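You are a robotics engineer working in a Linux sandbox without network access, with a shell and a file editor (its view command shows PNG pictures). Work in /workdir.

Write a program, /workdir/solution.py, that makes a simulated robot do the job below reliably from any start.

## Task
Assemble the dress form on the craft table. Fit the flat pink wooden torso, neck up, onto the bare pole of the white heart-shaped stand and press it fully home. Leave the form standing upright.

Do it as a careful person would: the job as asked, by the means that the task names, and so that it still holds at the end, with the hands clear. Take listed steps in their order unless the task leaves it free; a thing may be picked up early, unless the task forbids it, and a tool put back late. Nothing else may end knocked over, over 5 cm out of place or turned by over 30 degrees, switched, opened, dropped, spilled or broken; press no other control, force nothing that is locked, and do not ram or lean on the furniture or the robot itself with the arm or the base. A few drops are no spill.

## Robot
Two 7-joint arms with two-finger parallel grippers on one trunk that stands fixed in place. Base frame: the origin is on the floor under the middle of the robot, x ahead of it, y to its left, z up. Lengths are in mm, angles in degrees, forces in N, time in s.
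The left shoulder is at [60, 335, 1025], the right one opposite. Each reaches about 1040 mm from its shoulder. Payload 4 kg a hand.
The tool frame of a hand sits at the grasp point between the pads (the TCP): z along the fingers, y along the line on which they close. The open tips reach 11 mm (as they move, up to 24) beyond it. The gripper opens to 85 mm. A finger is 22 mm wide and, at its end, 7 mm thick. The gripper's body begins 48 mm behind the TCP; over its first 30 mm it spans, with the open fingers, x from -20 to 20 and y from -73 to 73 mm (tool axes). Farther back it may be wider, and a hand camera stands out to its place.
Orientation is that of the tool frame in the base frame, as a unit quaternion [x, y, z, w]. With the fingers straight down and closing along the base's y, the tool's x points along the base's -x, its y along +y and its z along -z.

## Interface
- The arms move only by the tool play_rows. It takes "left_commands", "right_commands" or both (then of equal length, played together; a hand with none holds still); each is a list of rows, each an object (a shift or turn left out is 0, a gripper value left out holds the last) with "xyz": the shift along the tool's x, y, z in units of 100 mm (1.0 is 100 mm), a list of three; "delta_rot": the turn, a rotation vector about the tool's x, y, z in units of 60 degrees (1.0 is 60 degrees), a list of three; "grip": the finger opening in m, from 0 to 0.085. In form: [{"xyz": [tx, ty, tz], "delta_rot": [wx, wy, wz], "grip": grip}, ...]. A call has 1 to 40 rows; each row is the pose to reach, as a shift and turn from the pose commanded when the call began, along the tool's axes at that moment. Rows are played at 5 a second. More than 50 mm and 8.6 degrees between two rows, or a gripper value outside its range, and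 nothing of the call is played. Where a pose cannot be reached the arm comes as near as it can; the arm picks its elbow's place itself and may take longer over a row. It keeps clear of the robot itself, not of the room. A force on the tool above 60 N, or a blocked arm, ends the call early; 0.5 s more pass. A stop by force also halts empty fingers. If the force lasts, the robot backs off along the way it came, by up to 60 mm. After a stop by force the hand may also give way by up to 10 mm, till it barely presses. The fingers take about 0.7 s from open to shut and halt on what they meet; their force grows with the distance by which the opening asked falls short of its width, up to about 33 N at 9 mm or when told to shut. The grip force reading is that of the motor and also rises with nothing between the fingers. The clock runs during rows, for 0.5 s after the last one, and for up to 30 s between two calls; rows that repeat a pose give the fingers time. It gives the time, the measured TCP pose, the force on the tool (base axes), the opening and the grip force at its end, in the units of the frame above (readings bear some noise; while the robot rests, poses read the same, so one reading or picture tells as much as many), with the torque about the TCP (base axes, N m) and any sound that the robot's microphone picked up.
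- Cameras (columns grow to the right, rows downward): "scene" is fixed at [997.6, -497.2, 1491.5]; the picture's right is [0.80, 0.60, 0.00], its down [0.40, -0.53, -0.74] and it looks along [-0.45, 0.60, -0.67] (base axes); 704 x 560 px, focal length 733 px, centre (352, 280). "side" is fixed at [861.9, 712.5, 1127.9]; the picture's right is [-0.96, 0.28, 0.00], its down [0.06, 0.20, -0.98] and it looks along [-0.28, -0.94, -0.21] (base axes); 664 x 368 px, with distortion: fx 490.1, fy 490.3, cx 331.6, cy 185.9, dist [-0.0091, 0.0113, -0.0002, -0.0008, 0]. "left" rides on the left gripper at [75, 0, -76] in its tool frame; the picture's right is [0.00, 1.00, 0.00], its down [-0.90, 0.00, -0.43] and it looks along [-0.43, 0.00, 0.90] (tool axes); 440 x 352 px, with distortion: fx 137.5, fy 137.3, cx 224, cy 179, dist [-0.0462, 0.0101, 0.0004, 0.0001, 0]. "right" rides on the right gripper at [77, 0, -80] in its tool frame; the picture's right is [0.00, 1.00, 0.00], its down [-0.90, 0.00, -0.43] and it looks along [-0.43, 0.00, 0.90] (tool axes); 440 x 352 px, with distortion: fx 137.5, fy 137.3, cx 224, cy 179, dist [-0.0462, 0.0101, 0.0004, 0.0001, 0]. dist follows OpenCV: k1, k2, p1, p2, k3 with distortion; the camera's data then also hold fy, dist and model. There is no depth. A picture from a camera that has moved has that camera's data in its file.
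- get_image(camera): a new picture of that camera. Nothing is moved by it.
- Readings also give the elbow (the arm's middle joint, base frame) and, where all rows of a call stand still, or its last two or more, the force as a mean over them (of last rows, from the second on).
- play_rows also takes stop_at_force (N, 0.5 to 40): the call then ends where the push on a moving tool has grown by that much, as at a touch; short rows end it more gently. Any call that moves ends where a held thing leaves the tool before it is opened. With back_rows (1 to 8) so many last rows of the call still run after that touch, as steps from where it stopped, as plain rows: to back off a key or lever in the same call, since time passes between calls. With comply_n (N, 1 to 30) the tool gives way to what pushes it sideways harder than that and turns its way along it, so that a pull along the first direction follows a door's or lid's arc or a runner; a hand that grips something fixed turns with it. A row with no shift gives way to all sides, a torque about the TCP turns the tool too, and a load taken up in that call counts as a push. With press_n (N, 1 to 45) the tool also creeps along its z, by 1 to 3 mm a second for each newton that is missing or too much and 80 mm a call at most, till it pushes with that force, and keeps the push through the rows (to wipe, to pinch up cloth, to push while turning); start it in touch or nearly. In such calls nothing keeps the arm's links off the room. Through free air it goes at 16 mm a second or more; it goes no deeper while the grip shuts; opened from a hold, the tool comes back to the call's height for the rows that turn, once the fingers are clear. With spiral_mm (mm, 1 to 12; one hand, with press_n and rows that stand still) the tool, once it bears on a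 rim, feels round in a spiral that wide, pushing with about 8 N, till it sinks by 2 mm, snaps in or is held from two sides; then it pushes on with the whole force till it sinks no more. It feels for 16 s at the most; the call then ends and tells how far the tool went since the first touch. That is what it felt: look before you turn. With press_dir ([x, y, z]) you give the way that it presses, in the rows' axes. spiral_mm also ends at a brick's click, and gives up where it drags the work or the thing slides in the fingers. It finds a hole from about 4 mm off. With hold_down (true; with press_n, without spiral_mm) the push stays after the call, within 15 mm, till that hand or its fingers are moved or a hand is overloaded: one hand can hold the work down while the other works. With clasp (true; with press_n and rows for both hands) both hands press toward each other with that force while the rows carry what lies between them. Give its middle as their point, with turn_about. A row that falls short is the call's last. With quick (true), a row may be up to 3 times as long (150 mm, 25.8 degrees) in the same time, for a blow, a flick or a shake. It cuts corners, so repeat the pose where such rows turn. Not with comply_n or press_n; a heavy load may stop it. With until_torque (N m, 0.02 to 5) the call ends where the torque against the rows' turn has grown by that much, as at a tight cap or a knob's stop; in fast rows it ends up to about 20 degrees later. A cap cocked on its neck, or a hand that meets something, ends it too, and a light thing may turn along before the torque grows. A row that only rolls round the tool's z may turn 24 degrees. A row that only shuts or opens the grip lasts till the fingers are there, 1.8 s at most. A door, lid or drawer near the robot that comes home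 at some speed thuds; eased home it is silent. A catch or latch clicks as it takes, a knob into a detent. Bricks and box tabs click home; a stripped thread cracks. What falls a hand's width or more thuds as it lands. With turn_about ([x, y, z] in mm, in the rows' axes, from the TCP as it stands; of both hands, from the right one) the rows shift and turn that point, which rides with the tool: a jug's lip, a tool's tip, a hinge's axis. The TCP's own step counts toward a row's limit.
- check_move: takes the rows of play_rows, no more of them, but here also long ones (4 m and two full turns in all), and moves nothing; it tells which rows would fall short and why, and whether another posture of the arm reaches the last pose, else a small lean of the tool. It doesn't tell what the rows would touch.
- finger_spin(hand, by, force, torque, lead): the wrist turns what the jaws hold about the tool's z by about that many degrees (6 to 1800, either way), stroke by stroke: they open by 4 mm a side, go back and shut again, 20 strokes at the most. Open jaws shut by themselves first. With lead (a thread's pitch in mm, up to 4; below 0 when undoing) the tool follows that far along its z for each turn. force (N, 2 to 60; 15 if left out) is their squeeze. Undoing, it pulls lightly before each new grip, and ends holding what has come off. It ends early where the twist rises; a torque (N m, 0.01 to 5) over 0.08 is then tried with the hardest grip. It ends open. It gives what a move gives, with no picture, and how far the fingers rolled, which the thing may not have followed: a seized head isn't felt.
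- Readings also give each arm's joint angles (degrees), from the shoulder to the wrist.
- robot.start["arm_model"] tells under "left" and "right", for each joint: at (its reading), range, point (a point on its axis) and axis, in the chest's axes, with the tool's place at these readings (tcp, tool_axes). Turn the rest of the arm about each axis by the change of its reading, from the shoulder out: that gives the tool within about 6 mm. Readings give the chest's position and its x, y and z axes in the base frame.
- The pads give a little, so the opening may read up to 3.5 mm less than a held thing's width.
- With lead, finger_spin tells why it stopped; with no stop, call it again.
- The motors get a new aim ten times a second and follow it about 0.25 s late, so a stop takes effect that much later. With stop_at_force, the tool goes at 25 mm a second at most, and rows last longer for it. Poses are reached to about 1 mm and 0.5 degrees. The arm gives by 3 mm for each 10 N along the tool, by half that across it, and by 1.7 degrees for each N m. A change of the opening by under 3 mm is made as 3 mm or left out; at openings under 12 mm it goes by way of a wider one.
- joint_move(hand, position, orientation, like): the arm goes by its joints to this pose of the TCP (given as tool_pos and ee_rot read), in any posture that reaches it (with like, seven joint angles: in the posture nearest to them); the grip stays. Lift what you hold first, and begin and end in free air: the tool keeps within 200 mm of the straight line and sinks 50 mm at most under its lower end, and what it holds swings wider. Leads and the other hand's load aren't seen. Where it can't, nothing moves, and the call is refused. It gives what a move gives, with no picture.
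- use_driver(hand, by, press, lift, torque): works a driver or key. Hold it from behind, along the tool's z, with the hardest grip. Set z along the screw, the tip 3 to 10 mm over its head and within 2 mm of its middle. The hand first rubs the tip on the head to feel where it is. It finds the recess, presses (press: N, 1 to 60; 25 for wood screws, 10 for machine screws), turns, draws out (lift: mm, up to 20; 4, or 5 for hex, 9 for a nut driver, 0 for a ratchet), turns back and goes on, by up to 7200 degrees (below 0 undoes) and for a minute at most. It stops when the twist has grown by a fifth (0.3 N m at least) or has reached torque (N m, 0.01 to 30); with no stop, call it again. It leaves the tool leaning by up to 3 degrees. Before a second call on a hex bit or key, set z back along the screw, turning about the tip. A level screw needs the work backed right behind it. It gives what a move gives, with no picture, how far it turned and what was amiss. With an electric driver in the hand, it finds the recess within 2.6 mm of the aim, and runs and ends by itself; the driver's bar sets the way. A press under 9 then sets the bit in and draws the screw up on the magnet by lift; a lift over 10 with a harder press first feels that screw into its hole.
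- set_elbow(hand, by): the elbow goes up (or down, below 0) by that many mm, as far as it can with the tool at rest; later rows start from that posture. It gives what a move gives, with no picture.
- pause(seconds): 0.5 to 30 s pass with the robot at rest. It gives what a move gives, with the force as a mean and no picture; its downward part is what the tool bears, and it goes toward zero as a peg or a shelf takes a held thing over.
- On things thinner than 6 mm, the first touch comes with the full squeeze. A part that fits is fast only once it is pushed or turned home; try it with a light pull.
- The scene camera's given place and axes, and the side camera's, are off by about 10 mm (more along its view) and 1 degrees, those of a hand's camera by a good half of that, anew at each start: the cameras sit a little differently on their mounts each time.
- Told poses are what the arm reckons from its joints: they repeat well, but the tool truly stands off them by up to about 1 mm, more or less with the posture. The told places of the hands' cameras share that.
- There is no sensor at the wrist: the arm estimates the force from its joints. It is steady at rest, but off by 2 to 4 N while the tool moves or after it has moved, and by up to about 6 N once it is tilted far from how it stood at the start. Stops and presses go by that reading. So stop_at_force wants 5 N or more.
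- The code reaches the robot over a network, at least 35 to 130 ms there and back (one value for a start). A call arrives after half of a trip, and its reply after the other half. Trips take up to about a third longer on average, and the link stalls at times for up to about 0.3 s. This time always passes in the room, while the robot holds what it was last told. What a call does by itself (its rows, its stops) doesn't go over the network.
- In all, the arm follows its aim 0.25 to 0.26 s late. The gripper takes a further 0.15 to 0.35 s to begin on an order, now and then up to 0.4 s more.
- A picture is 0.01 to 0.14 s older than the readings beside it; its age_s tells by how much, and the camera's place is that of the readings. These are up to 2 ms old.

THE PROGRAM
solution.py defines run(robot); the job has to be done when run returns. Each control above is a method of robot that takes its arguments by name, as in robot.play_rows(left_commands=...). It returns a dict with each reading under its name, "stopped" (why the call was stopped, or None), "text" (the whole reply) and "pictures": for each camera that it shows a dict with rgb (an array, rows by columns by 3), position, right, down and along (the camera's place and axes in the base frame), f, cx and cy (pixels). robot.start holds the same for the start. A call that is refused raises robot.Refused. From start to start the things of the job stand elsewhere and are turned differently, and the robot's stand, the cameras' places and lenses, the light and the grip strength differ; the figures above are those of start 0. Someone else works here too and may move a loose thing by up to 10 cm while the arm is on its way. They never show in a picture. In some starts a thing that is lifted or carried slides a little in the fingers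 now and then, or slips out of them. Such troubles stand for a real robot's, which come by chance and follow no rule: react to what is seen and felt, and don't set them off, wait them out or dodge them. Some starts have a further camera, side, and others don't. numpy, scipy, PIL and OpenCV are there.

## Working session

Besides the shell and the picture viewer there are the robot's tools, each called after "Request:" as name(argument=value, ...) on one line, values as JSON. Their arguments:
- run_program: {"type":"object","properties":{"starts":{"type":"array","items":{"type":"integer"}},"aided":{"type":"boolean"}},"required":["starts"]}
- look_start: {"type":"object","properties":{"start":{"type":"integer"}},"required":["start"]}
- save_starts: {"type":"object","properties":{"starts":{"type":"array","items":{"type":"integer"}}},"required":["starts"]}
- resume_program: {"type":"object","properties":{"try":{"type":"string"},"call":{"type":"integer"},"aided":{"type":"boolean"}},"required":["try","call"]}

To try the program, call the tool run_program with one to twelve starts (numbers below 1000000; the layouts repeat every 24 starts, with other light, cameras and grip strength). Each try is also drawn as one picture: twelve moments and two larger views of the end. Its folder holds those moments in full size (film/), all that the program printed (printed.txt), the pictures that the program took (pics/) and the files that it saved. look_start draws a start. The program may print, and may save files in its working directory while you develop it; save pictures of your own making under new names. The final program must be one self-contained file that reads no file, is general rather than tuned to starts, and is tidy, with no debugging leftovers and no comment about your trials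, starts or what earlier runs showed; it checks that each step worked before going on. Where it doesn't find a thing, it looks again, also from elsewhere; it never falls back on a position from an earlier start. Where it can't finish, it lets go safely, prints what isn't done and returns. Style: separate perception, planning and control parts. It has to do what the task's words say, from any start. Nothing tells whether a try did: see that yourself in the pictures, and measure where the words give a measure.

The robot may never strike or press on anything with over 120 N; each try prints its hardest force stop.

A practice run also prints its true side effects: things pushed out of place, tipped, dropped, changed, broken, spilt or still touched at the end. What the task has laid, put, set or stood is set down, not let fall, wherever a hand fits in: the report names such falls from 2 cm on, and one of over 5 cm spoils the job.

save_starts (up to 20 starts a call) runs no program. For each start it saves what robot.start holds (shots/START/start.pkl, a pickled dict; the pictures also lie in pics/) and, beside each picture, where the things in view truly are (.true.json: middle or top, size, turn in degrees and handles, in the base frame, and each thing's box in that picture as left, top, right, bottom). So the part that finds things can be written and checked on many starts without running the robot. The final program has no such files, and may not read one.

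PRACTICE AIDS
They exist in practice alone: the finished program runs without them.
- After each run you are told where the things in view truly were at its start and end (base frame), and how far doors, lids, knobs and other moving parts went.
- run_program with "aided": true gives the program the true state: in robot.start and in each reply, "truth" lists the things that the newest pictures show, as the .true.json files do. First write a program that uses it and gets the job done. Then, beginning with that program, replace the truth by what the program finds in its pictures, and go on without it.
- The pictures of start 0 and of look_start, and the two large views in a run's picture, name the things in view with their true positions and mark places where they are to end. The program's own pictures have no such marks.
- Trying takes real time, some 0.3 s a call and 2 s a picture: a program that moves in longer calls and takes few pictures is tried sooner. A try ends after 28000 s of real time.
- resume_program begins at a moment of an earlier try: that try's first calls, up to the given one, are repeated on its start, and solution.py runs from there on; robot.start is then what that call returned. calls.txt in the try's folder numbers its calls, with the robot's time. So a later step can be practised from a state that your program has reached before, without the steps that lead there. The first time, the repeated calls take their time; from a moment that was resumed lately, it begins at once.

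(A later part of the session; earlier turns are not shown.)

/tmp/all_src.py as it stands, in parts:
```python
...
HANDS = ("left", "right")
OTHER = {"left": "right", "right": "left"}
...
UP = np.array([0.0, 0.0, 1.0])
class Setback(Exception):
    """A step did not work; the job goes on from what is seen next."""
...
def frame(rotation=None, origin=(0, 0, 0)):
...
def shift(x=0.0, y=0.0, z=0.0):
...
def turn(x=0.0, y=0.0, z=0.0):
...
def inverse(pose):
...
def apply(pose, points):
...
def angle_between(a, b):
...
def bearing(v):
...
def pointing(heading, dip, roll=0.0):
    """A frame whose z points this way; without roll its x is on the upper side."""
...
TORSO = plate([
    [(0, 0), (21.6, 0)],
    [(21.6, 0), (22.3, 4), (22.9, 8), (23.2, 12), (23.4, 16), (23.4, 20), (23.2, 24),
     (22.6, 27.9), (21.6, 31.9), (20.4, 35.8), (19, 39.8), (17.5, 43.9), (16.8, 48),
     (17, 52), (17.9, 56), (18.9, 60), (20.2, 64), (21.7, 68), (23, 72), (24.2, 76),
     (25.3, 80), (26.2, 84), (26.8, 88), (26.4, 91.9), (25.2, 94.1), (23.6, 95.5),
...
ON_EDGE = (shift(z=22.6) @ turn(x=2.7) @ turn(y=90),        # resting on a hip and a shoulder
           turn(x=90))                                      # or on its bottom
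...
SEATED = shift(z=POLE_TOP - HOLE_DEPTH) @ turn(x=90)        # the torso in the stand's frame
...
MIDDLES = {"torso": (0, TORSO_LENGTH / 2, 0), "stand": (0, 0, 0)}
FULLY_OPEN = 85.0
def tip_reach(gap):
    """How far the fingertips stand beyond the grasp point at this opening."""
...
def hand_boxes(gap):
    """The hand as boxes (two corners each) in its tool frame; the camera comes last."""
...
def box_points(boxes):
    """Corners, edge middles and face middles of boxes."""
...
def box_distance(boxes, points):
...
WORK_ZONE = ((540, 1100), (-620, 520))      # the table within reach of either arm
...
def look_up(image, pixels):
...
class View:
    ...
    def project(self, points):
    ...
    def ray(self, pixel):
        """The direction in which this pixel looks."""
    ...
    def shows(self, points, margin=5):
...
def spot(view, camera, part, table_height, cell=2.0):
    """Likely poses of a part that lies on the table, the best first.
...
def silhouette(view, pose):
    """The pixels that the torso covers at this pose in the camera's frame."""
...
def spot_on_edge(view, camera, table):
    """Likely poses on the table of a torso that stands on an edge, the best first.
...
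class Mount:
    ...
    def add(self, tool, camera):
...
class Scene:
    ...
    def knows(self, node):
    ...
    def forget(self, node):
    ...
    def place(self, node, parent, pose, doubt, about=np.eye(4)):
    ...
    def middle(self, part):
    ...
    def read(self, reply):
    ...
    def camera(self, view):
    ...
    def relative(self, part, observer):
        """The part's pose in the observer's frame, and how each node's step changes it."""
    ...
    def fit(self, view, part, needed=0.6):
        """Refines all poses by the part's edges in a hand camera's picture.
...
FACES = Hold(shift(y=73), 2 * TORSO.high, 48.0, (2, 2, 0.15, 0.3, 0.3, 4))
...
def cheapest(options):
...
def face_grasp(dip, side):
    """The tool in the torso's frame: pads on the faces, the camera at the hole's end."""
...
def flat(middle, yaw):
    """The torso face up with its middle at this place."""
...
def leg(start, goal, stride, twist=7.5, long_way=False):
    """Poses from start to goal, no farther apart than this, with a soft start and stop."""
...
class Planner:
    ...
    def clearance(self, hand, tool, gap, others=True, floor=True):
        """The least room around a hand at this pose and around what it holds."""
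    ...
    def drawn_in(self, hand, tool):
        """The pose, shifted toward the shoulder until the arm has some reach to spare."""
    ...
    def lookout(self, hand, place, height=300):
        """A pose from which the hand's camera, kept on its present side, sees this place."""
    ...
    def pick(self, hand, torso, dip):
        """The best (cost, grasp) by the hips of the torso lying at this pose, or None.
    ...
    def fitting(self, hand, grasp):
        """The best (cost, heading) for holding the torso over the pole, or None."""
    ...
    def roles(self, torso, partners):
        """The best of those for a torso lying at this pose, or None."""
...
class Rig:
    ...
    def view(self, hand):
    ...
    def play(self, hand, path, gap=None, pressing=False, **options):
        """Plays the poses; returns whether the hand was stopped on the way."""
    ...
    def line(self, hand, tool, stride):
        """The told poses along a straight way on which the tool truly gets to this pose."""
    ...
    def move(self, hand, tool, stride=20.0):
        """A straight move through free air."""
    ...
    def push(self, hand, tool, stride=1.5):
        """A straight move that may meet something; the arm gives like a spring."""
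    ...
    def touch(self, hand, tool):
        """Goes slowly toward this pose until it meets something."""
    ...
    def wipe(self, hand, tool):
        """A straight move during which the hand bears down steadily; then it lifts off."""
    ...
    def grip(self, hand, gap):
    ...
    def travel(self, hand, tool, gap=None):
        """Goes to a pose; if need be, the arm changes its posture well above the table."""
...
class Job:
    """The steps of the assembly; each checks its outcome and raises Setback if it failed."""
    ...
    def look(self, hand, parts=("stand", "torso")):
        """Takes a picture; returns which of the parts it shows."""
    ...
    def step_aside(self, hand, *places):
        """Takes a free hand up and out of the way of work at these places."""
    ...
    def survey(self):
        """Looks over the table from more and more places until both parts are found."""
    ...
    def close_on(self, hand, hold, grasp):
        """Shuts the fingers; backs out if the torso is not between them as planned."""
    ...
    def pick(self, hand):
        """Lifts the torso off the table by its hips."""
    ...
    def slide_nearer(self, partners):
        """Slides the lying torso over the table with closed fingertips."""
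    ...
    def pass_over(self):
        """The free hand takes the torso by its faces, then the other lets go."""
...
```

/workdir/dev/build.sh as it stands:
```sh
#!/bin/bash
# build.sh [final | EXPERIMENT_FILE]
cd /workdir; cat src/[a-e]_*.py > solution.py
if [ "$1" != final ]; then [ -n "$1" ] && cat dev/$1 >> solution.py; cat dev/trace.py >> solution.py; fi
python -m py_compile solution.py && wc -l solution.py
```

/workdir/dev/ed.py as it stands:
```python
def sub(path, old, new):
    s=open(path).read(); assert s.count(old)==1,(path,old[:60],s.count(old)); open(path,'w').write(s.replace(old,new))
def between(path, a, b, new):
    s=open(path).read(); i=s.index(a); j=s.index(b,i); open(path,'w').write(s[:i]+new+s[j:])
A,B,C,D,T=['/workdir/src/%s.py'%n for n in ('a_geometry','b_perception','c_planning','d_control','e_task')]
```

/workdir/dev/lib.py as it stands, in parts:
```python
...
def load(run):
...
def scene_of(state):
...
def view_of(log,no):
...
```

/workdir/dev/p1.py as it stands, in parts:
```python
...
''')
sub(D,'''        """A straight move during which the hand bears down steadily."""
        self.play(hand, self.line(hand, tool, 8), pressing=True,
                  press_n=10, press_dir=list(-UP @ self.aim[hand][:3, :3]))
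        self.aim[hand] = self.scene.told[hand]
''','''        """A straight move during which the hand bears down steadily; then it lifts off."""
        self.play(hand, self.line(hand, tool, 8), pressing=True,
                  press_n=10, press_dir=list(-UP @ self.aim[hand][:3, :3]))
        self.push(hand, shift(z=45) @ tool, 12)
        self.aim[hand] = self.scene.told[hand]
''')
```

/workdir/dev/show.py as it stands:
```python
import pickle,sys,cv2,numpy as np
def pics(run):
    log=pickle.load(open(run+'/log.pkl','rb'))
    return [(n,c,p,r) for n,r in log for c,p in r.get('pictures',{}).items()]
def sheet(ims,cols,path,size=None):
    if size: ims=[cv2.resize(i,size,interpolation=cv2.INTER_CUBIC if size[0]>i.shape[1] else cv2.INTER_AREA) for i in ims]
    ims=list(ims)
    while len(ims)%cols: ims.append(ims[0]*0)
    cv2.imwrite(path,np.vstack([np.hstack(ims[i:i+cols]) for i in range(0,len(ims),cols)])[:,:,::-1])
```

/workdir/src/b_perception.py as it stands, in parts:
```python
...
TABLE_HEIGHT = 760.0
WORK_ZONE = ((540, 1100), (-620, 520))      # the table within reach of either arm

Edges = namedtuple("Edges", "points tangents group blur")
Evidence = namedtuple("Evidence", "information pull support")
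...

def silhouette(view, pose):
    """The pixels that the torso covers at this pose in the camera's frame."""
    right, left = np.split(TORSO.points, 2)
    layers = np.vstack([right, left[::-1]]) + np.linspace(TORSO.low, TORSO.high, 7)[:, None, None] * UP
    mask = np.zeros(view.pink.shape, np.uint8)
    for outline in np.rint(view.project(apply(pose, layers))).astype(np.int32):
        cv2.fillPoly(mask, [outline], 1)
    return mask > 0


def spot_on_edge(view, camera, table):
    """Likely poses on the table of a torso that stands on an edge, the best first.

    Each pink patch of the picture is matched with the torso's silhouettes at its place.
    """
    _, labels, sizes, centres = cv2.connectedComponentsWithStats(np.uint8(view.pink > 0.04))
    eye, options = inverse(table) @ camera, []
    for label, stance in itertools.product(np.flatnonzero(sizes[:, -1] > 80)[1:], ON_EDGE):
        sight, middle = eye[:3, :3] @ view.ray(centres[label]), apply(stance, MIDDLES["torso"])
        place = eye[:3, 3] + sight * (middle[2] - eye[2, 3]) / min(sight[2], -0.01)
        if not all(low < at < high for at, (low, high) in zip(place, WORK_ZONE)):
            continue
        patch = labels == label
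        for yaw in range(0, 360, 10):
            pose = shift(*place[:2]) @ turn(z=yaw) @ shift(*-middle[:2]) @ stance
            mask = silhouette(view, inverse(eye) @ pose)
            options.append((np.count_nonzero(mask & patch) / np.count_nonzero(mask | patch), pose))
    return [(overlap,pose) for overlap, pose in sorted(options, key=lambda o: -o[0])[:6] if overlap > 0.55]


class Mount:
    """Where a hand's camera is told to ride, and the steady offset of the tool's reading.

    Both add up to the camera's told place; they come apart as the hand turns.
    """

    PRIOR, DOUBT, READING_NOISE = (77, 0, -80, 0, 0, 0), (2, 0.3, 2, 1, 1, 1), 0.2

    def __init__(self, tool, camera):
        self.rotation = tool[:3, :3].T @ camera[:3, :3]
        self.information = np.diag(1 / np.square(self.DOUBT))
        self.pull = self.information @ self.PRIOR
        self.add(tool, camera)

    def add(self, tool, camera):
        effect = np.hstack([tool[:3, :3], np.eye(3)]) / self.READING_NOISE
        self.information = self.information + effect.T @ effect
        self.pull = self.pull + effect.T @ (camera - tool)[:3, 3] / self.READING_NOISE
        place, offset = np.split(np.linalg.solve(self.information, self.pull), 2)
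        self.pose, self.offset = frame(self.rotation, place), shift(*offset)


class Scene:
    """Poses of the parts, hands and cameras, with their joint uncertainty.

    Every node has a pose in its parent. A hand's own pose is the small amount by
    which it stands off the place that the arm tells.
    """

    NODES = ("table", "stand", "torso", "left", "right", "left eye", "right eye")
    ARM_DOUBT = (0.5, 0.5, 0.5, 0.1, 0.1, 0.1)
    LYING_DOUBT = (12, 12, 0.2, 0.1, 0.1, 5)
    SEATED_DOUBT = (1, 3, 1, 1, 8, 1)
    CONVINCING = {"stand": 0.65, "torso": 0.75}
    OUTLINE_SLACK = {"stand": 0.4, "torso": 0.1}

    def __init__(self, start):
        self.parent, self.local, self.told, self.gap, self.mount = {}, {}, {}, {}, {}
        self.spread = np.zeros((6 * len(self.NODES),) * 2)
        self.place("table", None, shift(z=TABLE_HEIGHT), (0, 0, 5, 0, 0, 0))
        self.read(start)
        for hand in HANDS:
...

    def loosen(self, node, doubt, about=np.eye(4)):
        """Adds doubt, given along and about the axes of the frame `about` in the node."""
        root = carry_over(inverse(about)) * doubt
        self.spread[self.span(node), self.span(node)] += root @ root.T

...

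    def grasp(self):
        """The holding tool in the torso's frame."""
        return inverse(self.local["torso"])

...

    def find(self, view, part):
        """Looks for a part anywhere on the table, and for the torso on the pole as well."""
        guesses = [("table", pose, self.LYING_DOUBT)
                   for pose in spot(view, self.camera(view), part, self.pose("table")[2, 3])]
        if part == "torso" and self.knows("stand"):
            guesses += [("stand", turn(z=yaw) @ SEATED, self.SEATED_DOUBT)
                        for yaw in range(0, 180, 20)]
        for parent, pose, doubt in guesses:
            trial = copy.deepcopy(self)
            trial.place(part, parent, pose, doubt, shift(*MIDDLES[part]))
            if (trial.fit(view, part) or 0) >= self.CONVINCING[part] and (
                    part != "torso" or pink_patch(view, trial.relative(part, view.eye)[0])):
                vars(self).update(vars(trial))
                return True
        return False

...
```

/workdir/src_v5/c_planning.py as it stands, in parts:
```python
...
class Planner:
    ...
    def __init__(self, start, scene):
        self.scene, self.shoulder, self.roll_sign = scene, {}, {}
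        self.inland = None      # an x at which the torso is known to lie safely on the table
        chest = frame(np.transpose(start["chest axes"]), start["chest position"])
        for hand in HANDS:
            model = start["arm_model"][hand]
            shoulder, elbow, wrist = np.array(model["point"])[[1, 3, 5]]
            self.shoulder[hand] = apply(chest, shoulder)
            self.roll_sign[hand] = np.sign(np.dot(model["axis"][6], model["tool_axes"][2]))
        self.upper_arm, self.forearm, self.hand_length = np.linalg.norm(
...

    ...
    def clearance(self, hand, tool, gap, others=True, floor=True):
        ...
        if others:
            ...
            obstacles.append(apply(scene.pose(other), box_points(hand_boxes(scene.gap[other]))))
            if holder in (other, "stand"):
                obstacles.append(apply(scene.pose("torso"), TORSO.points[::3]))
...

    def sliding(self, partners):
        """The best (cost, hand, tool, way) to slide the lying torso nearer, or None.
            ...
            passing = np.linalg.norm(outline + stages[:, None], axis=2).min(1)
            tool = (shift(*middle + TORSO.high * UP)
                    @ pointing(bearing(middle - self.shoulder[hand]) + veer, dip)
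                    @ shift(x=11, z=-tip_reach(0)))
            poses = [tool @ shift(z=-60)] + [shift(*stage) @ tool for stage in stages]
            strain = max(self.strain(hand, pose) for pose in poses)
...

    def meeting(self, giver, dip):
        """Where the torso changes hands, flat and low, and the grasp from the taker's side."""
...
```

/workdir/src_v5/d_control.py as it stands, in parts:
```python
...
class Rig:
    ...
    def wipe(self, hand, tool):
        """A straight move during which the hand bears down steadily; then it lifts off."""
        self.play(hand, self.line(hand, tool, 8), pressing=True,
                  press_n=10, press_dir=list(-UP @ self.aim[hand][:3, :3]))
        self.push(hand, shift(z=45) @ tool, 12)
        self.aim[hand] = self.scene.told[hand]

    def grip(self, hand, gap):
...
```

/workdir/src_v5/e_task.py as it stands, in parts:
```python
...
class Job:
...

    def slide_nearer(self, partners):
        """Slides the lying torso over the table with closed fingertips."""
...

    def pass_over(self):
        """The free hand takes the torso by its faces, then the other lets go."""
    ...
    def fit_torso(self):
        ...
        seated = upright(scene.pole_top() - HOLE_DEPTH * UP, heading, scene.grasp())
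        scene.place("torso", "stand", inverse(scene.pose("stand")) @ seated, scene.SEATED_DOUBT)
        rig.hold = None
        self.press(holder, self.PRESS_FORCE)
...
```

```bash
cd /workdir/dev; cat /tmp/q30.txt /tmp/q31.txt | grep sup | awk '$7>=0.68' | sort -k1,1 -k2,2n -k7,7r | awk '!s[$1" "$2]++' | grep -v "024_start21\|025_start6" | head -70; cat ../runs/024_start21/printed.txt ../runs/025_start6/printed.txt; python - <<'E'
from lib import *
ims=[]
for run,nos in (('24s21',(52,94,118)),('25s6',(66,78,84))):
    log,fits=load(run)
    for no in nos: ims.append(view_of(log,no).rgb.astype('u1'))
sheet(ims,3,'/tmp/m.png',(660,528))
E
```

```text
022_start10 6 right ov 0.70 sup 0.70 patch False [1065. -165.  782.] ('table', array([729.,  86., 764.]))
022_start10 43 right ov 0.69 sup 0.71 patch False [1068. -166.  785.] ('table', array([ 753., -119.,  766.]))
022_start13 6 right ov 0.70 sup 0.79 patch False [1087. -116.  786.] ('table', array([723., 129., 767.]))
022_start13 43 right ov 0.81 sup 0.71 patch True [1075. -117.  784.] ('right', array([782.,  27., 942.]))
022_start13 57 right ov 0.68 sup 0.68 patch True [1073. -119.  785.] ('right', array([784.,  26., 911.]))
022_start16 43 right ov 0.78 sup 0.68 patch False [799.  16. 785.] ('table', array([802.,  24., 766.]))
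022_start17 43 right ov 0.83 sup 0.72 patch False [1070. -106.  786.] ('right', array([872.,   7., 946.]))
022_start17 46 right ov 0.83 sup 0.72 patch True [1070. -107.  786.] ('right', array([871.,   5., 927.]))
022_start17 52 right ov 0.78 sup 0.68 patch True [1069. -107.  786.] ('right', array([871.,   6., 912.]))
023_start13 6 right ov 0.73 sup 0.71 patch False [1085. -108.  786.] ('table', array([723., 129., 767.]))
023_start13 26 right ov 0.74 sup 0.71 patch False [1067. -106.  784.] ('table', array([744., 174., 764.]))
023_start6 49 left ov 0.73 sup 0.75 patch True [855. -21. 785.] False
023_start6 55 left ov 0.72 sup 0.68 patch True [854. -21. 785.] ('table', array([866., -30., 766.]))
025_start12 190 left ov 0.79 sup 0.72 patch False [1110.  -97.  785.] ('right', array([796., 100., 852.]))
026_start37 42 right ov 0.82 sup 0.89 patch True [1057. -106.  786.] ('right', array([784.,  28., 946.]))
026_start37 50 right ov 0.79 sup 0.82 patch True [1071. -108.  786.] ('right', array([786.,  27., 926.]))
026_start37 56 right ov 0.77 sup 0.72 patch False [1075. -119.  786.] ('right', array([786.,  28., 912.]))
027_start21 87 left ov 0.55 sup 0.70 patch False [670. -96. 786.] False
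027_start21 91 left ov 0.56 sup 0.72 patch False [669. -97. 786.] ('stand', array([909.,  58., 909.]))
028_start53 51 right ov 0.75 sup 0.70 patch False [1064. -164.  786.] ('right', array([836.,   3., 912.]))
028_start58 144 left ov 0.68 sup 0.68 patch False [1064. -147.  785.] ('left', array([774.,  20., 853.]))
029_start65 6 right ov 0.71 sup 0.68 patch False [1071. -111.  782.] ('table', array([720., 139., 764.]))
029_start65 46 right ov 0.84 sup 0.69 patch True [1070. -110.  786.] ('right', array([871.,   6., 927.]))
029_start65 52 right ov 0.77 sup 0.73 patch True [1066. -109.  786.] ('right', array([871.,   6., 912.]))
Setback: EXPERIMENT drop (0, 45, 0)
Setback: the torso slipped out of the fingers
Setback: cannot find the torso
Setback: cannot find the torso
Setback: cannot find the torso
Setback: cannot find the torso
Not done: the torso is not pressed home on the stand's pole. misses 0
Setback: the stand is not where it was
Setback: EXPERIMENT drop (0, 0, -18)
Setback: the torso slipped out of the fingers
Setback: cannot find the torso
Setback: cannot find the torso
Setback: the torso is out of reach
Not done: the torso is not pressed home on the stand's pole. misses 0
```

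View /tmp/m.png

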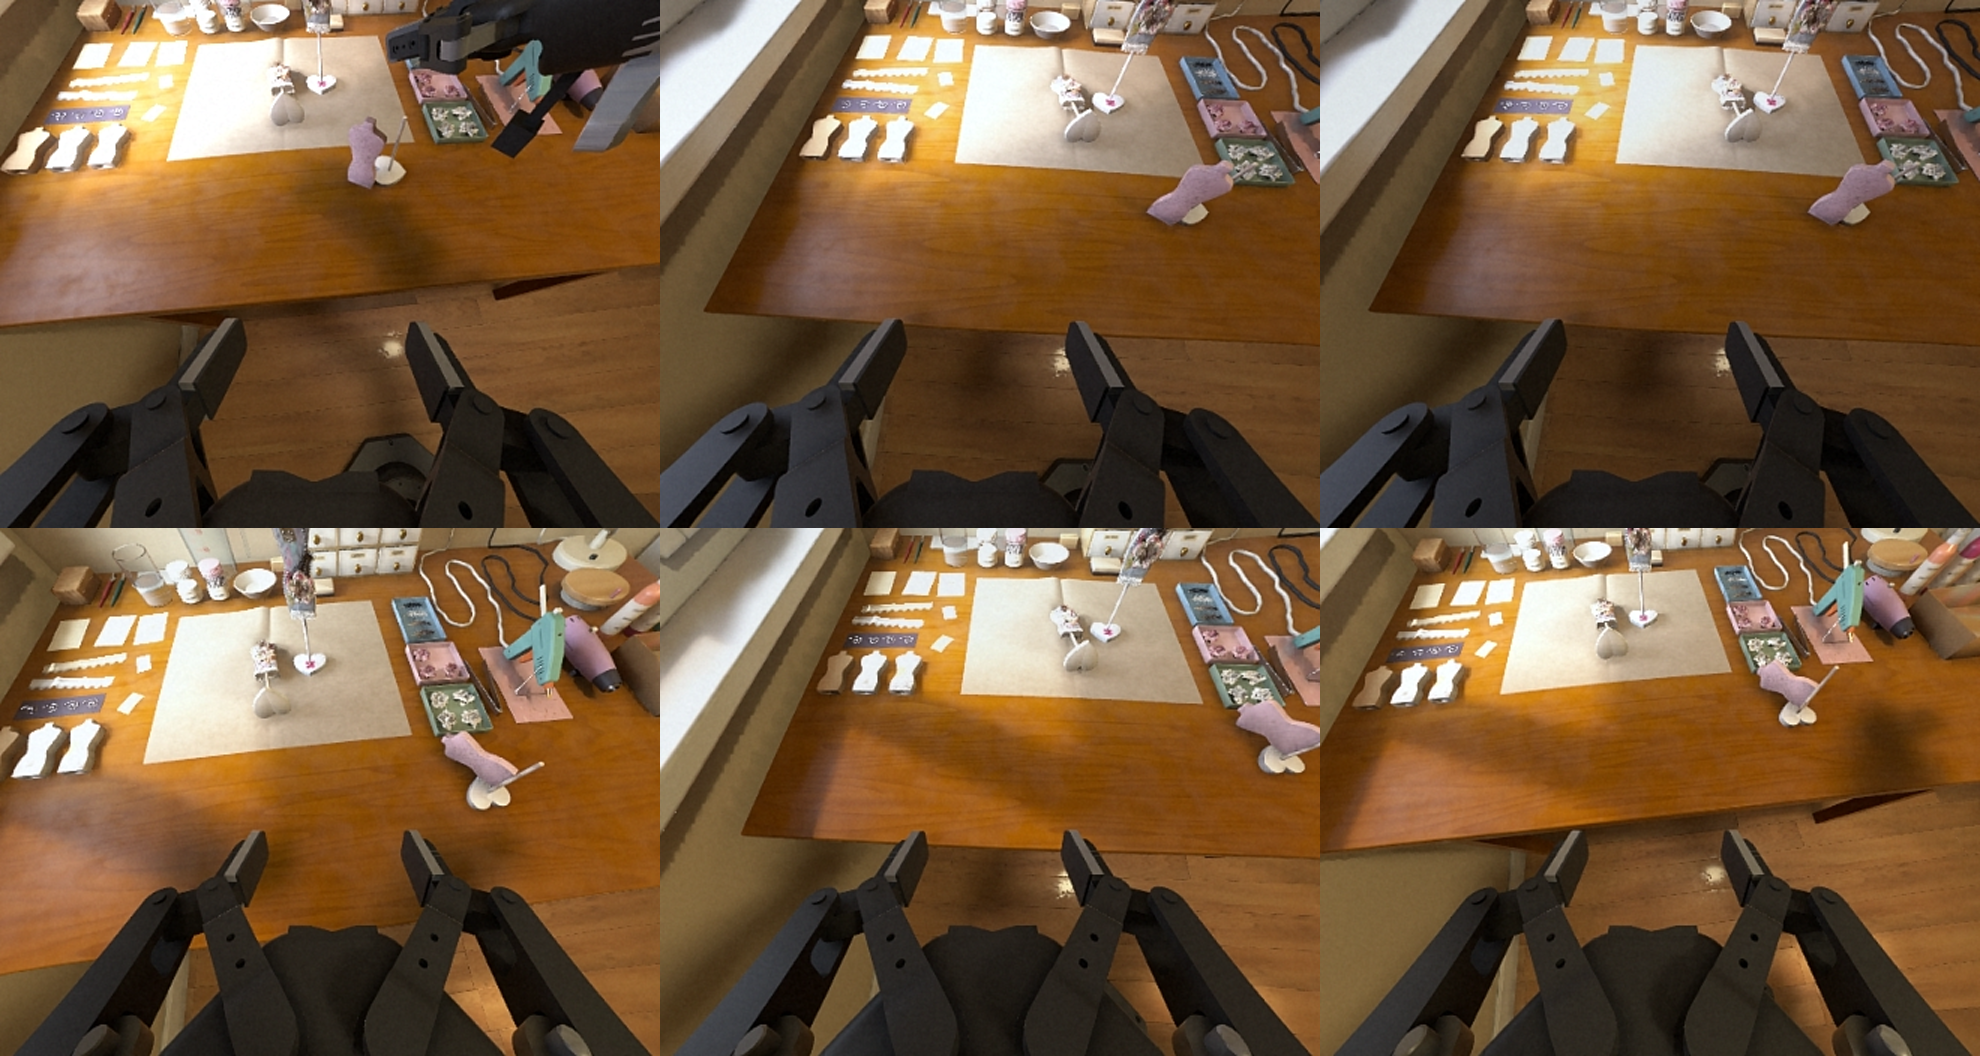

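```bash
cd /workdir/dev; cat > q4.py <<'E'
from lib import *
for run in ('24s21','25s6','23s6'):
    log,fits=load(run); seen=set(); out=[]
    for no,cam,p,r,a,b in fits:
        if no in seen or no<45 or no>100: continue
        seen.add(no); sc=scene_of(a); v=view_of(log,no); sc.forget('torso')
        best=None
        for o,pose in spot_on_edge(v,sc.camera(v),sc.pose('table')):
            t=copy.deepcopy(sc); t.place('torso','table',pose,t.LYING_DOUBT,frame(pose[:3,:3].T,MIDDLES['torso']))
            s=t.fit(v,'torso') or 0
            rel=t.relative('torso',v.eye)[0]
            ar=look_up(v.pink,v.project(apply(rel,TORSO.points+10*TORSO.normals)))
            c=(round(s,2),round(o,2),round(np.mean(ar>0.04),2),np.round(t.middle('torso')).tolist(),round(bearing(t.pose('torso')[:,2])))
            best=max(best or c,c)
        print(run,no,cam,best and [float(x) if not isinstance(x,list) else x for x in best])
E
python q4.py
```

```text
24s21 52 left [0.91, 0.83, 0.09, [893.0, 112.0, 816.0], 148.0]
24s21 55 right [0.68, 0.75, 0.58, [886.0, 108.0, 816.0], 150.0]
24s21 58 left [0.83, 0.78, 0.21, [893.0, 112.0, 816.0], 148.0]
24s21 61 right None
24s21 64 left [0.87, 0.85, 0.05, [893.0, 112.0, 816.0], 148.0]
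24s21 67 right [0.82, 0.77, 0.62, [906.0, 117.0, 816.0], 102.0]
24s21 70 left [0.89, 0.8, 0.01, [894.0, 111.0, 816.0], 147.0]
24s21 73 right [0.64, 0.79, 0.42, [1084.0, -414.0, 816.0], -48.0]
24s21 76 left [0.84, 0.82, 0.06, [893.0, 112.0, 816.0], 147.0]
24s21 79 right [0.65, 0.76, 0.6, [889.0, 109.0, 816.0], 151.0]
24s21 82 left [0.82, 0.77, 0.2, [893.0, 112.0, 816.0], 148.0]
24s21 85 right None
24s21 88 left [0.89, 0.83, 0.03, [893.0, 113.0, 816.0], 148.0]
24s21 91 right [0.46, 0.75, 0.12, [892.0, 113.0, 816.0], 170.0]
24s21 94 left [0.92, 0.8, 0.02, [893.0, 111.0, 816.0], 147.0]
24s21 97 right [0.51, 0.78, 0.42, [1086.0, -411.0, 816.0], 40.0]
24s21 100 left [0.88, 0.82, 0.06, [893.0, 112.0, 816.0], 147.0]
25s6 51 left None
25s6 53 left None
25s6 54 right [0.35, 0.68, 0.86, [1011.0, -233.0, 786.0], 110.0]
25s6 60 left [0.82, 0.8, 0.04, [917.0, -91.0, 786.0], -44.0]
25s6 63 right [0.71, 0.65, 0.52, [918.0, -85.0, 786.0], -53.0]
25s6 66 left [0.89, 0.81, 0.25, [916.0, -90.0, 786.0], -46.0]
25s6 69 right [0.69, 0.59, 0.48, [883.0, -93.0, 817.0], 129.0]
25s6 72 left [0.72, 0.81, 0.13, [906.0, -100.0, 786.0], 131.0]
25s6 75 right [0.75, 0.81, 0.44, [905.0, -92.0, 786.0], 128.0]
25s6 78 left [0.87, 0.81, 0.12, [916.0, -93.0, 786.0], -42.0]
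25s6 81 right [0.64, 0.77, 0.58, [1077.0, -410.0, 817.0], 123.0]
25s6 84 left [0.86, 0.85, 0.0, [917.0, -90.0, 786.0], -45.0]
25s6 87 right [0.68, 0.56, 0.46, [902.0, -81.0, 786.0], -58.0]
25s6 90 left [0.87, 0.71, 0.33, [916.0, -92.0, 786.0], -46.0]
25s6 93 right [0.74, 0.62, 0.51, [883.0, -93.0, 817.0], 128.0]
25s6 96 left [0.67, 0.81, 0.11, [907.0, -99.0, 786.0], 132.0]
25s6 99 right [0.72, 0.79, 0.46, [906.0, -91.0, 786.0], 127.0]
23s6 49 left [0.75, 0.73, 0.04, [855.0, -21.0, 785.0], -34.0]
23s6 52 right None
23s6 55 left [0.68, 0.73, 0.01, [854.0, -21.0, 785.0], -33.0]
23s6 58 right [0.27, 0.62, 0.46, [848.0, -42.0, 786.0], 160.0]
23s6 61 left [0.64, 0.74, 0.01, [854.0, -20.0, 785.0], -34.0]
23s6 64 right [0.27, 0.61, 0.1, [822.0, -59.0, 817.0], 50.0]
23s6 67 left [0.64, 0.72, 0.0, [854.0, -20.0, 785.0], -34.0]
23s6 70 right [0.33, 0.62, 0.62, [849.0, -42.0, 785.0], 150.0]
```

```bash
cd /workdir/dev; python - <<'E'
from ed import *
# ---- perception
between(B,'def silhouette(view, pose):','class Mount:','''def silhouette(view, pose):
    """The pixels that the torso covers at this pose in the camera's frame."""
    right, left = np.split(TORSO.points, 2)
    mask = np.zeros(view.pink.shape, np.uint8)
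    for z in np.linspace(TORSO.low, TORSO.high, 7):
        outline = view.project(apply(pose, np.vstack([right, left[::-1]]) + z * UP))
        cv2.fillPoly(mask, [np.rint(outline).astype(np.int32)], 1)
    return mask > 0


def spot_on_edge(view, camera, table):
    """Likely poses of a torso that stands on an edge on the table, the best first.

    Each pink patch of the picture is matched with the torso's silhouettes at its place.
    """
    _, labels, stats, centres = cv2.connectedComponentsWithStats(np.uint8(view.pink > 0.04))
    patches = 1 + np.flatnonzero(stats[1:, cv2.CC_STAT_AREA] > 80)
    eye, matches = inverse(table) @ camera, []
    for label, stance in itertools.product(patches, ON_EDGE):
        sight, middle = eye[:3, :3] @ view.ray(centres[label]), apply(stance, MIDDLES["torso"])
        x, y, _ = eye[:3, 3] + sight * (middle[2] - eye[2, 3]) / min(sight[2], -0.01)
        if not (WORK_ZONE[0][0] < x < FARTHEST_TOUCH and WORK_ZONE[1][0] < y < WORK_ZONE[1][1]):
            continue
        patch = labels == label
        for yaw in range(0, 360, 10):
            pose = shift(x, y) @ turn(z=yaw) @ shift(*-middle[:2]) @ stance
            mask = silhouette(view, inverse(eye) @ pose)
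            matches.append((np.count_nonzero(mask & patch) / np.count_nonzero(mask | patch), pose))
    matches.sort(key=lambda match: -match[0])
    return [pose for overlap, pose in matches[:6] if overlap > 0.65]


''')
sub(B,'''WORK_ZONE = ((540, 1100), (-620, 520))      # the table within reach of either arm
''','''WORK_ZONE = ((540, 1100), (-620, 520))      # the table within reach of either arm
FARTHEST_TOUCH = 1000.0                     # the x up to which a fingertip can work on it
''')
sub(B,'''    LYING_DOUBT = (12, 12, 0.2, 0.1, 0.1, 5)
    SEATED_DOUBT = (1, 3, 1, 1, 8, 1)
''','''    RESTING_DOUBT = {"table": (12, 12, 0.2, 0.1, 0.1, 5), "stand": (1, 1, 3, 1, 1, 8)}
''')
sub(B,'''    def loosen(self, node, doubt, about=np.eye(4)):''','''    def rest(self, part, support, pose):
        """Places a part on the table or the stand, doubtful in the ways that these leave free."""
        level = frame(pose[:3, :3].T, MIDDLES[part])
        self.place(part, support, pose, self.RESTING_DOUBT[support], level)

    def loosen(self, node, doubt, about=np.eye(4)):''')
sub(B,'''    def grasp(self):''','''    def on_edge(self):
        """Whether the torso stands on the table on its side or its bottom."""
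        return self.parent.get("torso") == "table" and abs(self.pose("torso")[2, 2]) < 0.5

    def grasp(self):''')
between(B,'''    def find(self, view, part):''','''            if (trial.fit(view, part)''','''    def guesses(self, view, part):
        """How the part may rest, as (support, pose): flat, or the torso on the pole or an edge."""
        camera, table = self.camera(view), self.pose("table")
        yield from (("table", pose) for pose in spot(view, camera, part, table[2, 3]))
        if part == "torso":
            if self.knows("stand"):
                yield from (("stand", turn(z=yaw) @ SEATED) for yaw in range(0, 180, 20))
            yield from (("table", pose) for pose in spot_on_edge(view, camera, table))

    def find(self, view, part):
        """Looks for a part wherever it may rest."""
        for support, pose in self.guesses(view, part):
            trial = copy.deepcopy(self)
            trial.rest(part, support, pose)
''')
sub(T,'''        scene.place("torso", "stand", inverse(scene.pose("stand")) @ seated, scene.SEATED_DOUBT)
''','''        scene.rest("torso", "stand", inverse(scene.pose("stand")) @ seated)
''')
# ---- planning
sub(C,'''            if holder in (other, "stand"):''','''            if holder in (other, "stand") or scene.on_edge():''')
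sub(C,'''            tool = (shift(*middle + TORSO.high * UP)
                    @ pointing(bearing(middle - self.shoulder[hand]) + veer, dip)
                    @ shift(x=11, z=-tip_reach(0)))
''','''            tool = self.fingertips(hand, middle + TORSO.high * UP, veer, dip)
''')
sub(C,'''    def sliding(self, partners):''','''    def fingertips(self, hand, place, veer, dip):
        """The tool's pose with the lower edge of its closed fingertips at this place."""
        heading = bearing(place - self.shoulder[hand]) + veer
        return shift(*place) @ pointing(heading, dip) @ shift(x=11, z=-tip_reach(0))

    def sliding(self, partners):''')
sub(C,'''    def meeting(self, giver, dip):''','''    def toppling(self):
        """The best (cost, hand, tool, way) to tip the torso off its edge, or None.

        The closed fingertips push its chest, so that it comes to lie on a free spot.
        """
        scene = self.scene
        torso, stand = scene.pose("torso"), scene.middle("stand")
        outline, chest = apply(torso, TORSO.points), (torso @ FACES.place)[:3, 3] + 8 * UP
        options = []
        for ahead, hand, veer, dip in itertools.product(
                (torso[:3, 2], -torso[:3, 2]), HANDS, range(-50, 51, 25), (70, 50, 32)):
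            lying = outline + (outline[:, 2:] - stand[2]) * (ahead - UP) + TORSO.high * ahead
            inset = lying[:, 0].mean() - self.inland
            tool, way = self.fingertips(hand, chest - 45 * ahead, veer, dip), 60 * ahead
            poses = [shift(*stage) @ tool for stage in (25 * UP, 0 * way, way / 2, way)]
            strain = max(self.strain(hand, pose) for pose in poses)
            if strain < np.inf and inset > -45 and np.linalg.norm(lying - stand, axis=1).min() > 30:
                room = min(box_distance(hand_boxes(0), apply(inverse(tool), outline)) - TORSO.high,
                           *(self.clearance(hand, pose, 0, False) for pose in poses))
                if room > 6:
                    options.append((strain + abs(inset) / 30 + 10 / room, hand, tool, way))
        return cheapest(options)

    def regrasp(self):
        """The best (cost, hand, grasp) by the faces if the torso stands neck up, else None."""
        torso, options = self.scene.pose("torso"), []
        if angle_between(torso[:3, 1], UP) > 10:
            return None
        for hand, side in itertools.product(HANDS, (-1, 1)):
            grasp = face_grasp(25, side)
            way = [torso @ grasp @ shift(z=-back) for back in range(0, 91, 30)]
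            room = min(self.clearance(hand, pose, FACES.opening, False) for pose in way)
            strain = max(self.strain(hand, pose) for pose in way)
            plan = room > 4 and strain < np.inf and self.fitting(hand, grasp)
            if plan:
                options.append((plan[0] + strain + 8 / room, hand, grasp))
        return cheapest(options)

    def meeting(self, giver, dip):''')
# ---- control
sub(D,'''        """A straight move during which the hand bears down steadily; then it lifts off."""
        self.play(hand, self.line(hand, tool, 8), pressing=True,
                  press_n=10, press_dir=list(-UP @ self.aim[hand][:3, :3]))
        self.push(hand, shift(z=45) @ tool, 12)
        self.aim[hand] = self.scene.told[hand]
''','''        """A straight move during which the hand bears down steadily."""
        self.play(hand, self.line(hand, tool, 8), pressing=True,
                  press_n=10, press_dir=list(-UP @ self.aim[hand][:3, :3]))

    def lift_off(self, hand, rise):
        """Goes straight up from a touch, as far of this as the arm reaches."""
        self.play(hand, leg(self.aim[hand], shift(z=rise) @ self.aim[hand], 12), pressing=True)
        self.aim[hand] = self.scene.told[hand]
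''')
# ---- task
between(T,'''    def slide_nearer(self, partners):''','''    def pass_over(self):''','''    def look_closer(self, hand, tool, gap):
        """Looks at the resting torso from this pose; returns the small shift that it shows."""
        before = self.scene.middle("torso")
        self.rig.travel(hand, self.planner.drawn_in(hand, tool), gap)
        if "torso" not in self.look(hand) or np.linalg.norm(self.scene.middle("torso") - before) > 10:
            raise Setback("the torso is not where it was")
        return shift(*self.scene.middle("torso") - before)

    def pick_standing(self, hand, grasp):
        """Takes the torso that stands neck up on the table by its faces."""
        rig, scene = self.rig, self.scene
        self.step_aside(OTHER[hand], scene.middle("torso"))
        self.look_closer(hand, shift(z=60) @ scene.pose("torso") @ grasp @ shift(z=-100),
                         FACES.opening)
        rig.travel(hand, scene.pose("torso") @ grasp @ shift(z=-90))
        rig.move(hand, scene.pose("torso") @ grasp, 8)
        self.close_on(hand, FACES, grasp)

    def nudge(self, plan):
        """Moves the torso with closed fingertips: tips it off its edge, or slides it if flat."""
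        rig, scene = self.rig, self.scene
        if plan is None:
            raise Setback("the torso is out of reach")
        _, hand, tool, way = plan
        start = scene.middle("torso")
        self.step_aside(OTHER[hand], start, start + way)
        tool = self.look_closer(hand, shift(z=130) @ tool @ shift(z=-60), FULLY_OPEN) @ tool
        rig.grip(hand, 0)
        rig.travel(hand, shift(z=25) @ tool)
        if scene.on_edge():
            rig.touch(hand, tool)
            rig.touch(hand, shift(*way) @ scene.pose(hand))
        else:
            rig.touch(hand, shift(z=-8) @ tool)
            rig.wipe(hand, shift(*way) @ scene.pose(hand))
        rig.lift_off(hand, 80)
        scene.forget("torso")
        rig.travel(hand, self.planner.lookout(hand, (start + way)[:2]), FULLY_OPEN)
        if "torso" in self.look(hand) and np.linalg.norm(scene.middle("torso") - start) < 20:
            raise Setback("the torso does not give way to the fingertips")

    def fetch(self):
        """Finds both parts and picks the torso up, or nudges it to where that can be done."""
        scene, planner = self.scene, self.planner
        self.survey()
        if scene.parent["torso"] == "stand":
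            return
        planner.inland = planner.inland or scene.middle("torso")[0]
        partners = planner.partners()
        if not partners:
            raise Setback("the stand is out of reach")
        if scene.on_edge():
            plan = planner.regrasp()
            if plan:
                self.pick_standing(*plan[1:])
            else:
                self.nudge(planner.toppling())
        else:
            plan = planner.roles(scene.pose("torso"), partners)
            if plan:
                _, giver, self.dip = plan
                self.pick(giver)
            else:
                self.nudge(planner.sliding(partners))

''')
E
grep -n "LYING_DOUBT\|SEATED_DOUBT\|slide_nearer" ../src/*.py; cd ..; dev/build.sh; awk 'length>100' src/*.py
cat > dev/x_edge.py <<'E'


# ======================= practice only: stand the torso on an edge somewhere, once
import os
_fit_torso = Job.fit_torso
def _standing(s):
    if getattr(s, 'stood', False):
        return _fit_torso(s)
    s.stood = True
    rig, sc, pl, holder = s.rig, s.scene, s.planner, s.rig.holder()
    n = int(os.getcwd().split('start')[-1]); rng = np.random.default_rng(n)
    stance = ON_EDGE[1 if n % 3 == 0 else 0]
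    table = sc.pose('table')[2, 3]
    for _ in range(4000):
        x, y, yaw = rng.uniform(pl.inland - 20, 930), rng.uniform(-200, 200), rng.uniform(0, 360)
        torso = shift(x, y, table) @ turn(z=yaw) @ shift(*-apply(stance, MIDDLES['torso'])[:2]) @ stance
        tool = torso @ sc.grasp()
        if tool[2, 2] < -0.05 and all(pl.strain(holder, p) < 1.5 for p in (tool, shift(z=60) @ tool)) and pl.clearance(holder, tool, 48, False, False) > 15 \
                and apply(tool, box_points(hand_boxes(12)))[:, 2].min() > table + 1:
            break
    else:
        print('Setback: EXPERIMENT no place'); return _fit_torso(s)
    print('Setback: EXPERIMENT stand it', n % 3 == 0, round(x), round(y), round(bearing(torso[:, 2])))
    s.step_aside(OTHER[holder], tool[:3, 3], sc.middle('torso'))
    rig.move(holder, shift(z=40) @ sc.pose(holder), 15)
    rig.travel(holder, shift(z=60) @ tool)
    rig.move(holder, shift(z=6) @ tool, 8)
    rig.move(holder, shift(z=1) @ tool, 2)
    rig.hold = None; sc.forget('torso')
    rig.grip(holder, 40)
    rig.move(holder, sc.pose(holder) @ shift(z=-80), 10)
    rig.lift_off(holder, 90)
    raise Setback('EXPERIMENT let go')
Job.fit_torso = _standing
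E
cat dev/sm.py
```

```text
1633 solution.py
        if "torso" not in self.look(hand) or np.linalg.norm(self.scene.middle("torso") - before) > 10:
import sys,glob,re
def summ(d):
    L=open((glob.glob(d+'/trace.txt')+[d+'/printed.txt'])[0]).read().splitlines()
    miss=sum('MISS' in l for l in L); jm=sum(' joint ' in l[:25] for l in L); chk=sum('check:' in l for l in L)
    w=[l for l in L if 'WATCH' in l]
    print(d.split('/')[-1],'miss',miss,'jm',jm,'chk',chk,L[-1] if L else '', '|', w[-1].strip()[6:] if w else '')
    for l in L:
        if any(k in l for k in('Setback:','Not done','Error','REFUSED','thud','press_neck','>> relay','>> put_back','>> seek')): print('     ',l.strip()[:170])
a=int(sys.argv[1]); b=int(sys.argv[2]) if len(sys.argv)>2 else 999
for d in sorted(glob.glob('/workdir/runs/*')):
    if a<=int(d.split('/')[-1][:3])<=b: summ(d)
```

```bash
cd /workdir/dev; python - <<'E'
from ed import *
sub(T,'''        before = self.scene.middle("torso")
        self.rig.travel(hand, self.planner.drawn_in(hand, tool), gap)
        if "torso" not in self.look(hand) or np.linalg.norm(self.scene.middle("torso") - before) > 10:
            raise Setback("the torso is not where it was")
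        return shift(*self.scene.middle("torso") - before)
''','''        scene, before = self.scene, self.scene.middle("torso")
        self.rig.travel(hand, self.planner.drawn_in(hand, tool), gap)
        if "torso" not in self.look(hand) or np.linalg.norm(scene.middle("torso") - before) > 10:
            raise Setback("the torso is not where it was")
        return shift(*scene.middle("torso") - before)
''')
E
cd ..; dev/build.sh
```

```text
1633 solution.py
```

Request:
run_program(starts=[1000])

```text
start 1000: the program ran to its end; ended at 100 s after 81 calls; force stops 0; side effects: none; picture: runs/031_start1000/film.png
truly, at the start (base frame, mm): heart-shaped stand middle [775.0, -100.0, 812.0], turned -117.0 degrees
truly, at the end (base frame, mm): heart-shaped stand middle [774.0, -101.0, 812.0], turned -117.0 degrees; pink torso middle [776.0, -102.0, 909.0], turned -142.0 degrees; white paper rose middle [1006.0, -31.0, 772.0], turned 135.0 degrees; white paper rose middle [1005.0, -79.0, 772.0], turned -127.0 degrees; green rose tray middle [1030.0, -55.0, 767.0], turned -90.0 degrees; white paper rose middle [1055.0, -31.0, 772.0], turned -171.0 degrees; white paper rose middle [1054.0, -79.0, 772.0], turned -9.0 degrees; small craft tongs middle [1082.0, -130.0, 766.0], turned 0.0 degrees; pink paper rose middle [1130.0, -30.0, 772.0], turned 18.0 degrees; pink paper rose middle [1130.0, -80.0, 772.0], turned -136.0 degrees
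truly, parts that move: glue gun switch slides from 0 (shut) to 7 (open) mm: -0 at the start, -0 to -0 on the way, -0 at the end; glue gun trigger turns from 0 (shut) to 20 (open) degrees: -0 at the start, -0 to -0 on the way, -0 at the end; glue stick in the gun slides from 0 (shut) to 52 (open) mm: 0 at the start, 0 to 0 on the way, 0 at the end
The dress form is assembled. misses 4
```

```bash
cd /workdir; python dev/sm.py 31; grep -n ">>\|SETBACK\|MISS\|WATCH" runs/031_start1000/trace.txt | cut -c1-170
```

```text
031_start1000 miss 4 jm 0 chk 0 END t 99.5 calls 81 | off [-0.25 -0.31 -8.81] in torso xz [-0.37  0.06] grasp [-2.56 75.5 ] dip 28.1
1:>> fetch [] t0.0
2:>> survey [] t0.0
11:>> pick ['left'] t7.3
12:>> step_aside ['right'] t7.3
25:>> pass_over [] t24.8
26:>> step_aside ['right'] t24.8
40:>> fit_torso [] t45.2
41:>> present [] t45.2
42:>> step_aside ['left'] t45.2
49:>> thread [np.float64(38.036152254191464)] t61.9
54:      WATCH off [ 1.03  1.82 22.32] in torso xz [ 3.2  -0.96] grasp [-2.57 75.31] dip 28.2
60:      WATCH off [-0.17  0.34  5.69] in torso xz [ 0.05 -0.4 ] grasp [-2.82 75.87] dip 28.0
64:      MISS [0.41 0.74 0.33] aimed [0. 0. 0.]
71:      WATCH off [-0.18  0.51  5.07] in torso xz [ 0.19 -0.5 ] grasp [-2.75 75.69] dip 28.1
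75:      MISS [0.05 0.73 0.42] aimed [0. 0. 0.]
82:      WATCH off [-0.31  0.35  5.16] in torso xz [-0.01 -0.45] grasp [-2.67 75.6 ] dip 28.0
86:      MISS [0.51 0.44 0.46] aimed [0.39 0.31 0.  ]
93:      WATCH off [-0.11  0.15  4.7 ] in torso xz [-0.01 -0.18] grasp [-2.49 75.65] dip 28.2
97:      MISS [0.53 0.38 0.43] aimed [-0.07  0.5   0.  ]
104:      WATCH off [-0.16  0.48  5.11] in torso xz [ 0.15 -0.46] grasp [-2.61 75.6 ] dip 28.1
116:      WATCH off [-0.25 -0.31 -8.81] in torso xz [-0.37  0.06] grasp [-2.56 75.5 ] dip 28.1
117:>> press ['right', 20.0] t85.8
123:>> inspect [] t95.2
128:>> let_go [] t95.2
129:>> withdraw [] t95.2
```

```bash
cd /workdir; grep -n "spot\|fit 1 " runs/031_start1000/trace.txt | head -4 | cut -c1-200; cat > dev/x_resume.py <<'E'


# ======================= practice only: make a resumed moment look like a start
import pickle
_init = Job.__init__
def _resumed(s, robot):
    start = dict(robot.start)
    first = pickle.load(open('/workdir/runs/031_start1000/trace.pkl', 'rb'))[0][0][2]
    for k in ('arm_model', 'chest axes', 'chest position'): start.setdefault(k, first[k])
    start['pictures'] = {h: robot.get_image(camera=h)['pictures'][h] for h in HANDS}
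    robot.start = start
    _init(s, robot)
    s.planner.inland = 735
Job.__init__ = _resumed
E
python - <<'E'
import pickle
f=pickle.load(open('/workdir/runs/031_start1000/trace.pkl', 'rb'))[0][0][2]
keep={k:f[k] for k in ('arm_model','chest axes','chest position')}
import numpy as np, json
s=open('/workdir/dev/x_resume.py').read().replace("pickle.load(open('/workdir/runs/031_start1000/trace.pkl', 'rb'))[0][0][2]", json.dumps(keep,default=lambda o:np.asarray(o).tolist()).replace('null','None'))
open('/workdir/dev/x_resume.py','w').write(s)
E
dev/build.sh x_resume.py
```

```text
4:      spot left stand [(767.0, -95.0, -0.64), (795.0, 181.0, -0.58), (984.0, -42.0, -0.13), (743.0, 177.0, -0.5), (989.0, -81.0, -0.64)]
6:      spot left torso [(760.0, 178.0, 0.06), (1006.0, -14.0, -0.15), (1016.0, -86.0, -0.13), (766.0, -124.0, -0.14), (984.0, -70.0, -0.16)]
7:      fit 1 #3 left torso 0.98 [761.51 179.96 761.6 ] yaw 90.2 moved [ 2.16 -1.85 -2.85  0.01  0.    0.2 ] table table 755.6
1647 solution.py
```

Request:
resume_program(try="030_start1000", call=36)

```text
start 1000: the program ran to its end; ended at 53 s after 0 calls; force stops 0; side effects: torso pink is still touched; picture: runs/032_start1000/film.png
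truly, at the start (base frame, mm): heart-shaped stand middle [775.0, -100.0, 812.0], turned -117.0 degrees
truly, at the end (base frame, mm): heart-shaped stand middle [775.0, -100.0, 812.0], turned -117.0 degrees; pink torso middle [772.0, 178.0, 964.0], turned -104.0 degrees; white paper rose middle [1006.0, -31.0, 772.0], turned 135.0 degrees; white paper rose middle [1005.0, -79.0, 772.0], turned -127.0 degrees; green rose tray middle [1030.0, -55.0, 767.0], turned -90.0 degrees; white paper rose middle [1055.0, -31.0, 772.0], turned -171.0 degrees; white paper rose middle [1054.0, -79.0, 772.0], turned -9.0 degrees
Traceback (most recent call last):
NameError: name 'false' is not defined. Did you mean: 'False'? misses 0
```

```bash
cd /workdir; sed -i 's/false/False/g; s/true/True/g; s/inland = 735/inland = 761/' dev/x_resume.py; dev/build.sh x_resume.py
```

```text
1647 solution.py
```

Request:
resume_program(try="030_start1000", call=38)

```text
start 1000: the program ran to its end; ended at 211 s after 119 calls; force stops 0; side effects: none; picture: runs/033_start1000/film.png
truly, at the start (base frame, mm): heart-shaped stand middle [775.0, -100.0, 812.0], turned -117.0 degrees
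truly, at the end (base frame, mm): heart-shaped stand middle [774.0, -99.0, 812.0], turned -117.0 degrees; pink torso middle [776.0, -100.0, 909.0], turned 129.0 degrees; white paper rose middle [1005.0, -79.0, 772.0], turned -127.0 degrees; white paper rose middle [1006.0, -31.0, 772.0], turned 135.0 degrees; green rose tray middle [1030.0, -55.0, 767.0], turned -90.0 degrees; white paper rose middle [1054.0, -79.0, 772.0], turned -9.0 degrees; small craft tongs middle [1082.0, -130.0, 766.0], turned 0.0 degrees; white paper rose middle [1055.0, -31.0, 772.0], turned -171.0 degrees; silicone mat middle [1095.0, -230.0, 761.0], turned -90.0 degrees; glue gun middle [1102.0, -230.0, 809.0], turned 180.0 degrees; glue gun trigger middle [1122.0, -230.0, 795.0], turned to -0.0 degrees (shut 0.0, open 20.0)
truly, parts that move: glue gun switch slides from 0 (shut) to 7 (open) mm: -0 at the start, -0 to -0 on the way, -0 at the end; glue gun trigger turns from 0 (shut) to 20 (open) degrees: -0 at the start, -0 to -0 on the way, -0 at the end; glue stick in the gun slides from 0 (shut) to 52 (open) mm: 0 at the start, 0 to 0 on the way, 0 at the end
Setback: the torso slipped out of the fingers
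Setback: the torso slipped out of the fingers
The dress form is assembled. misses 0
```

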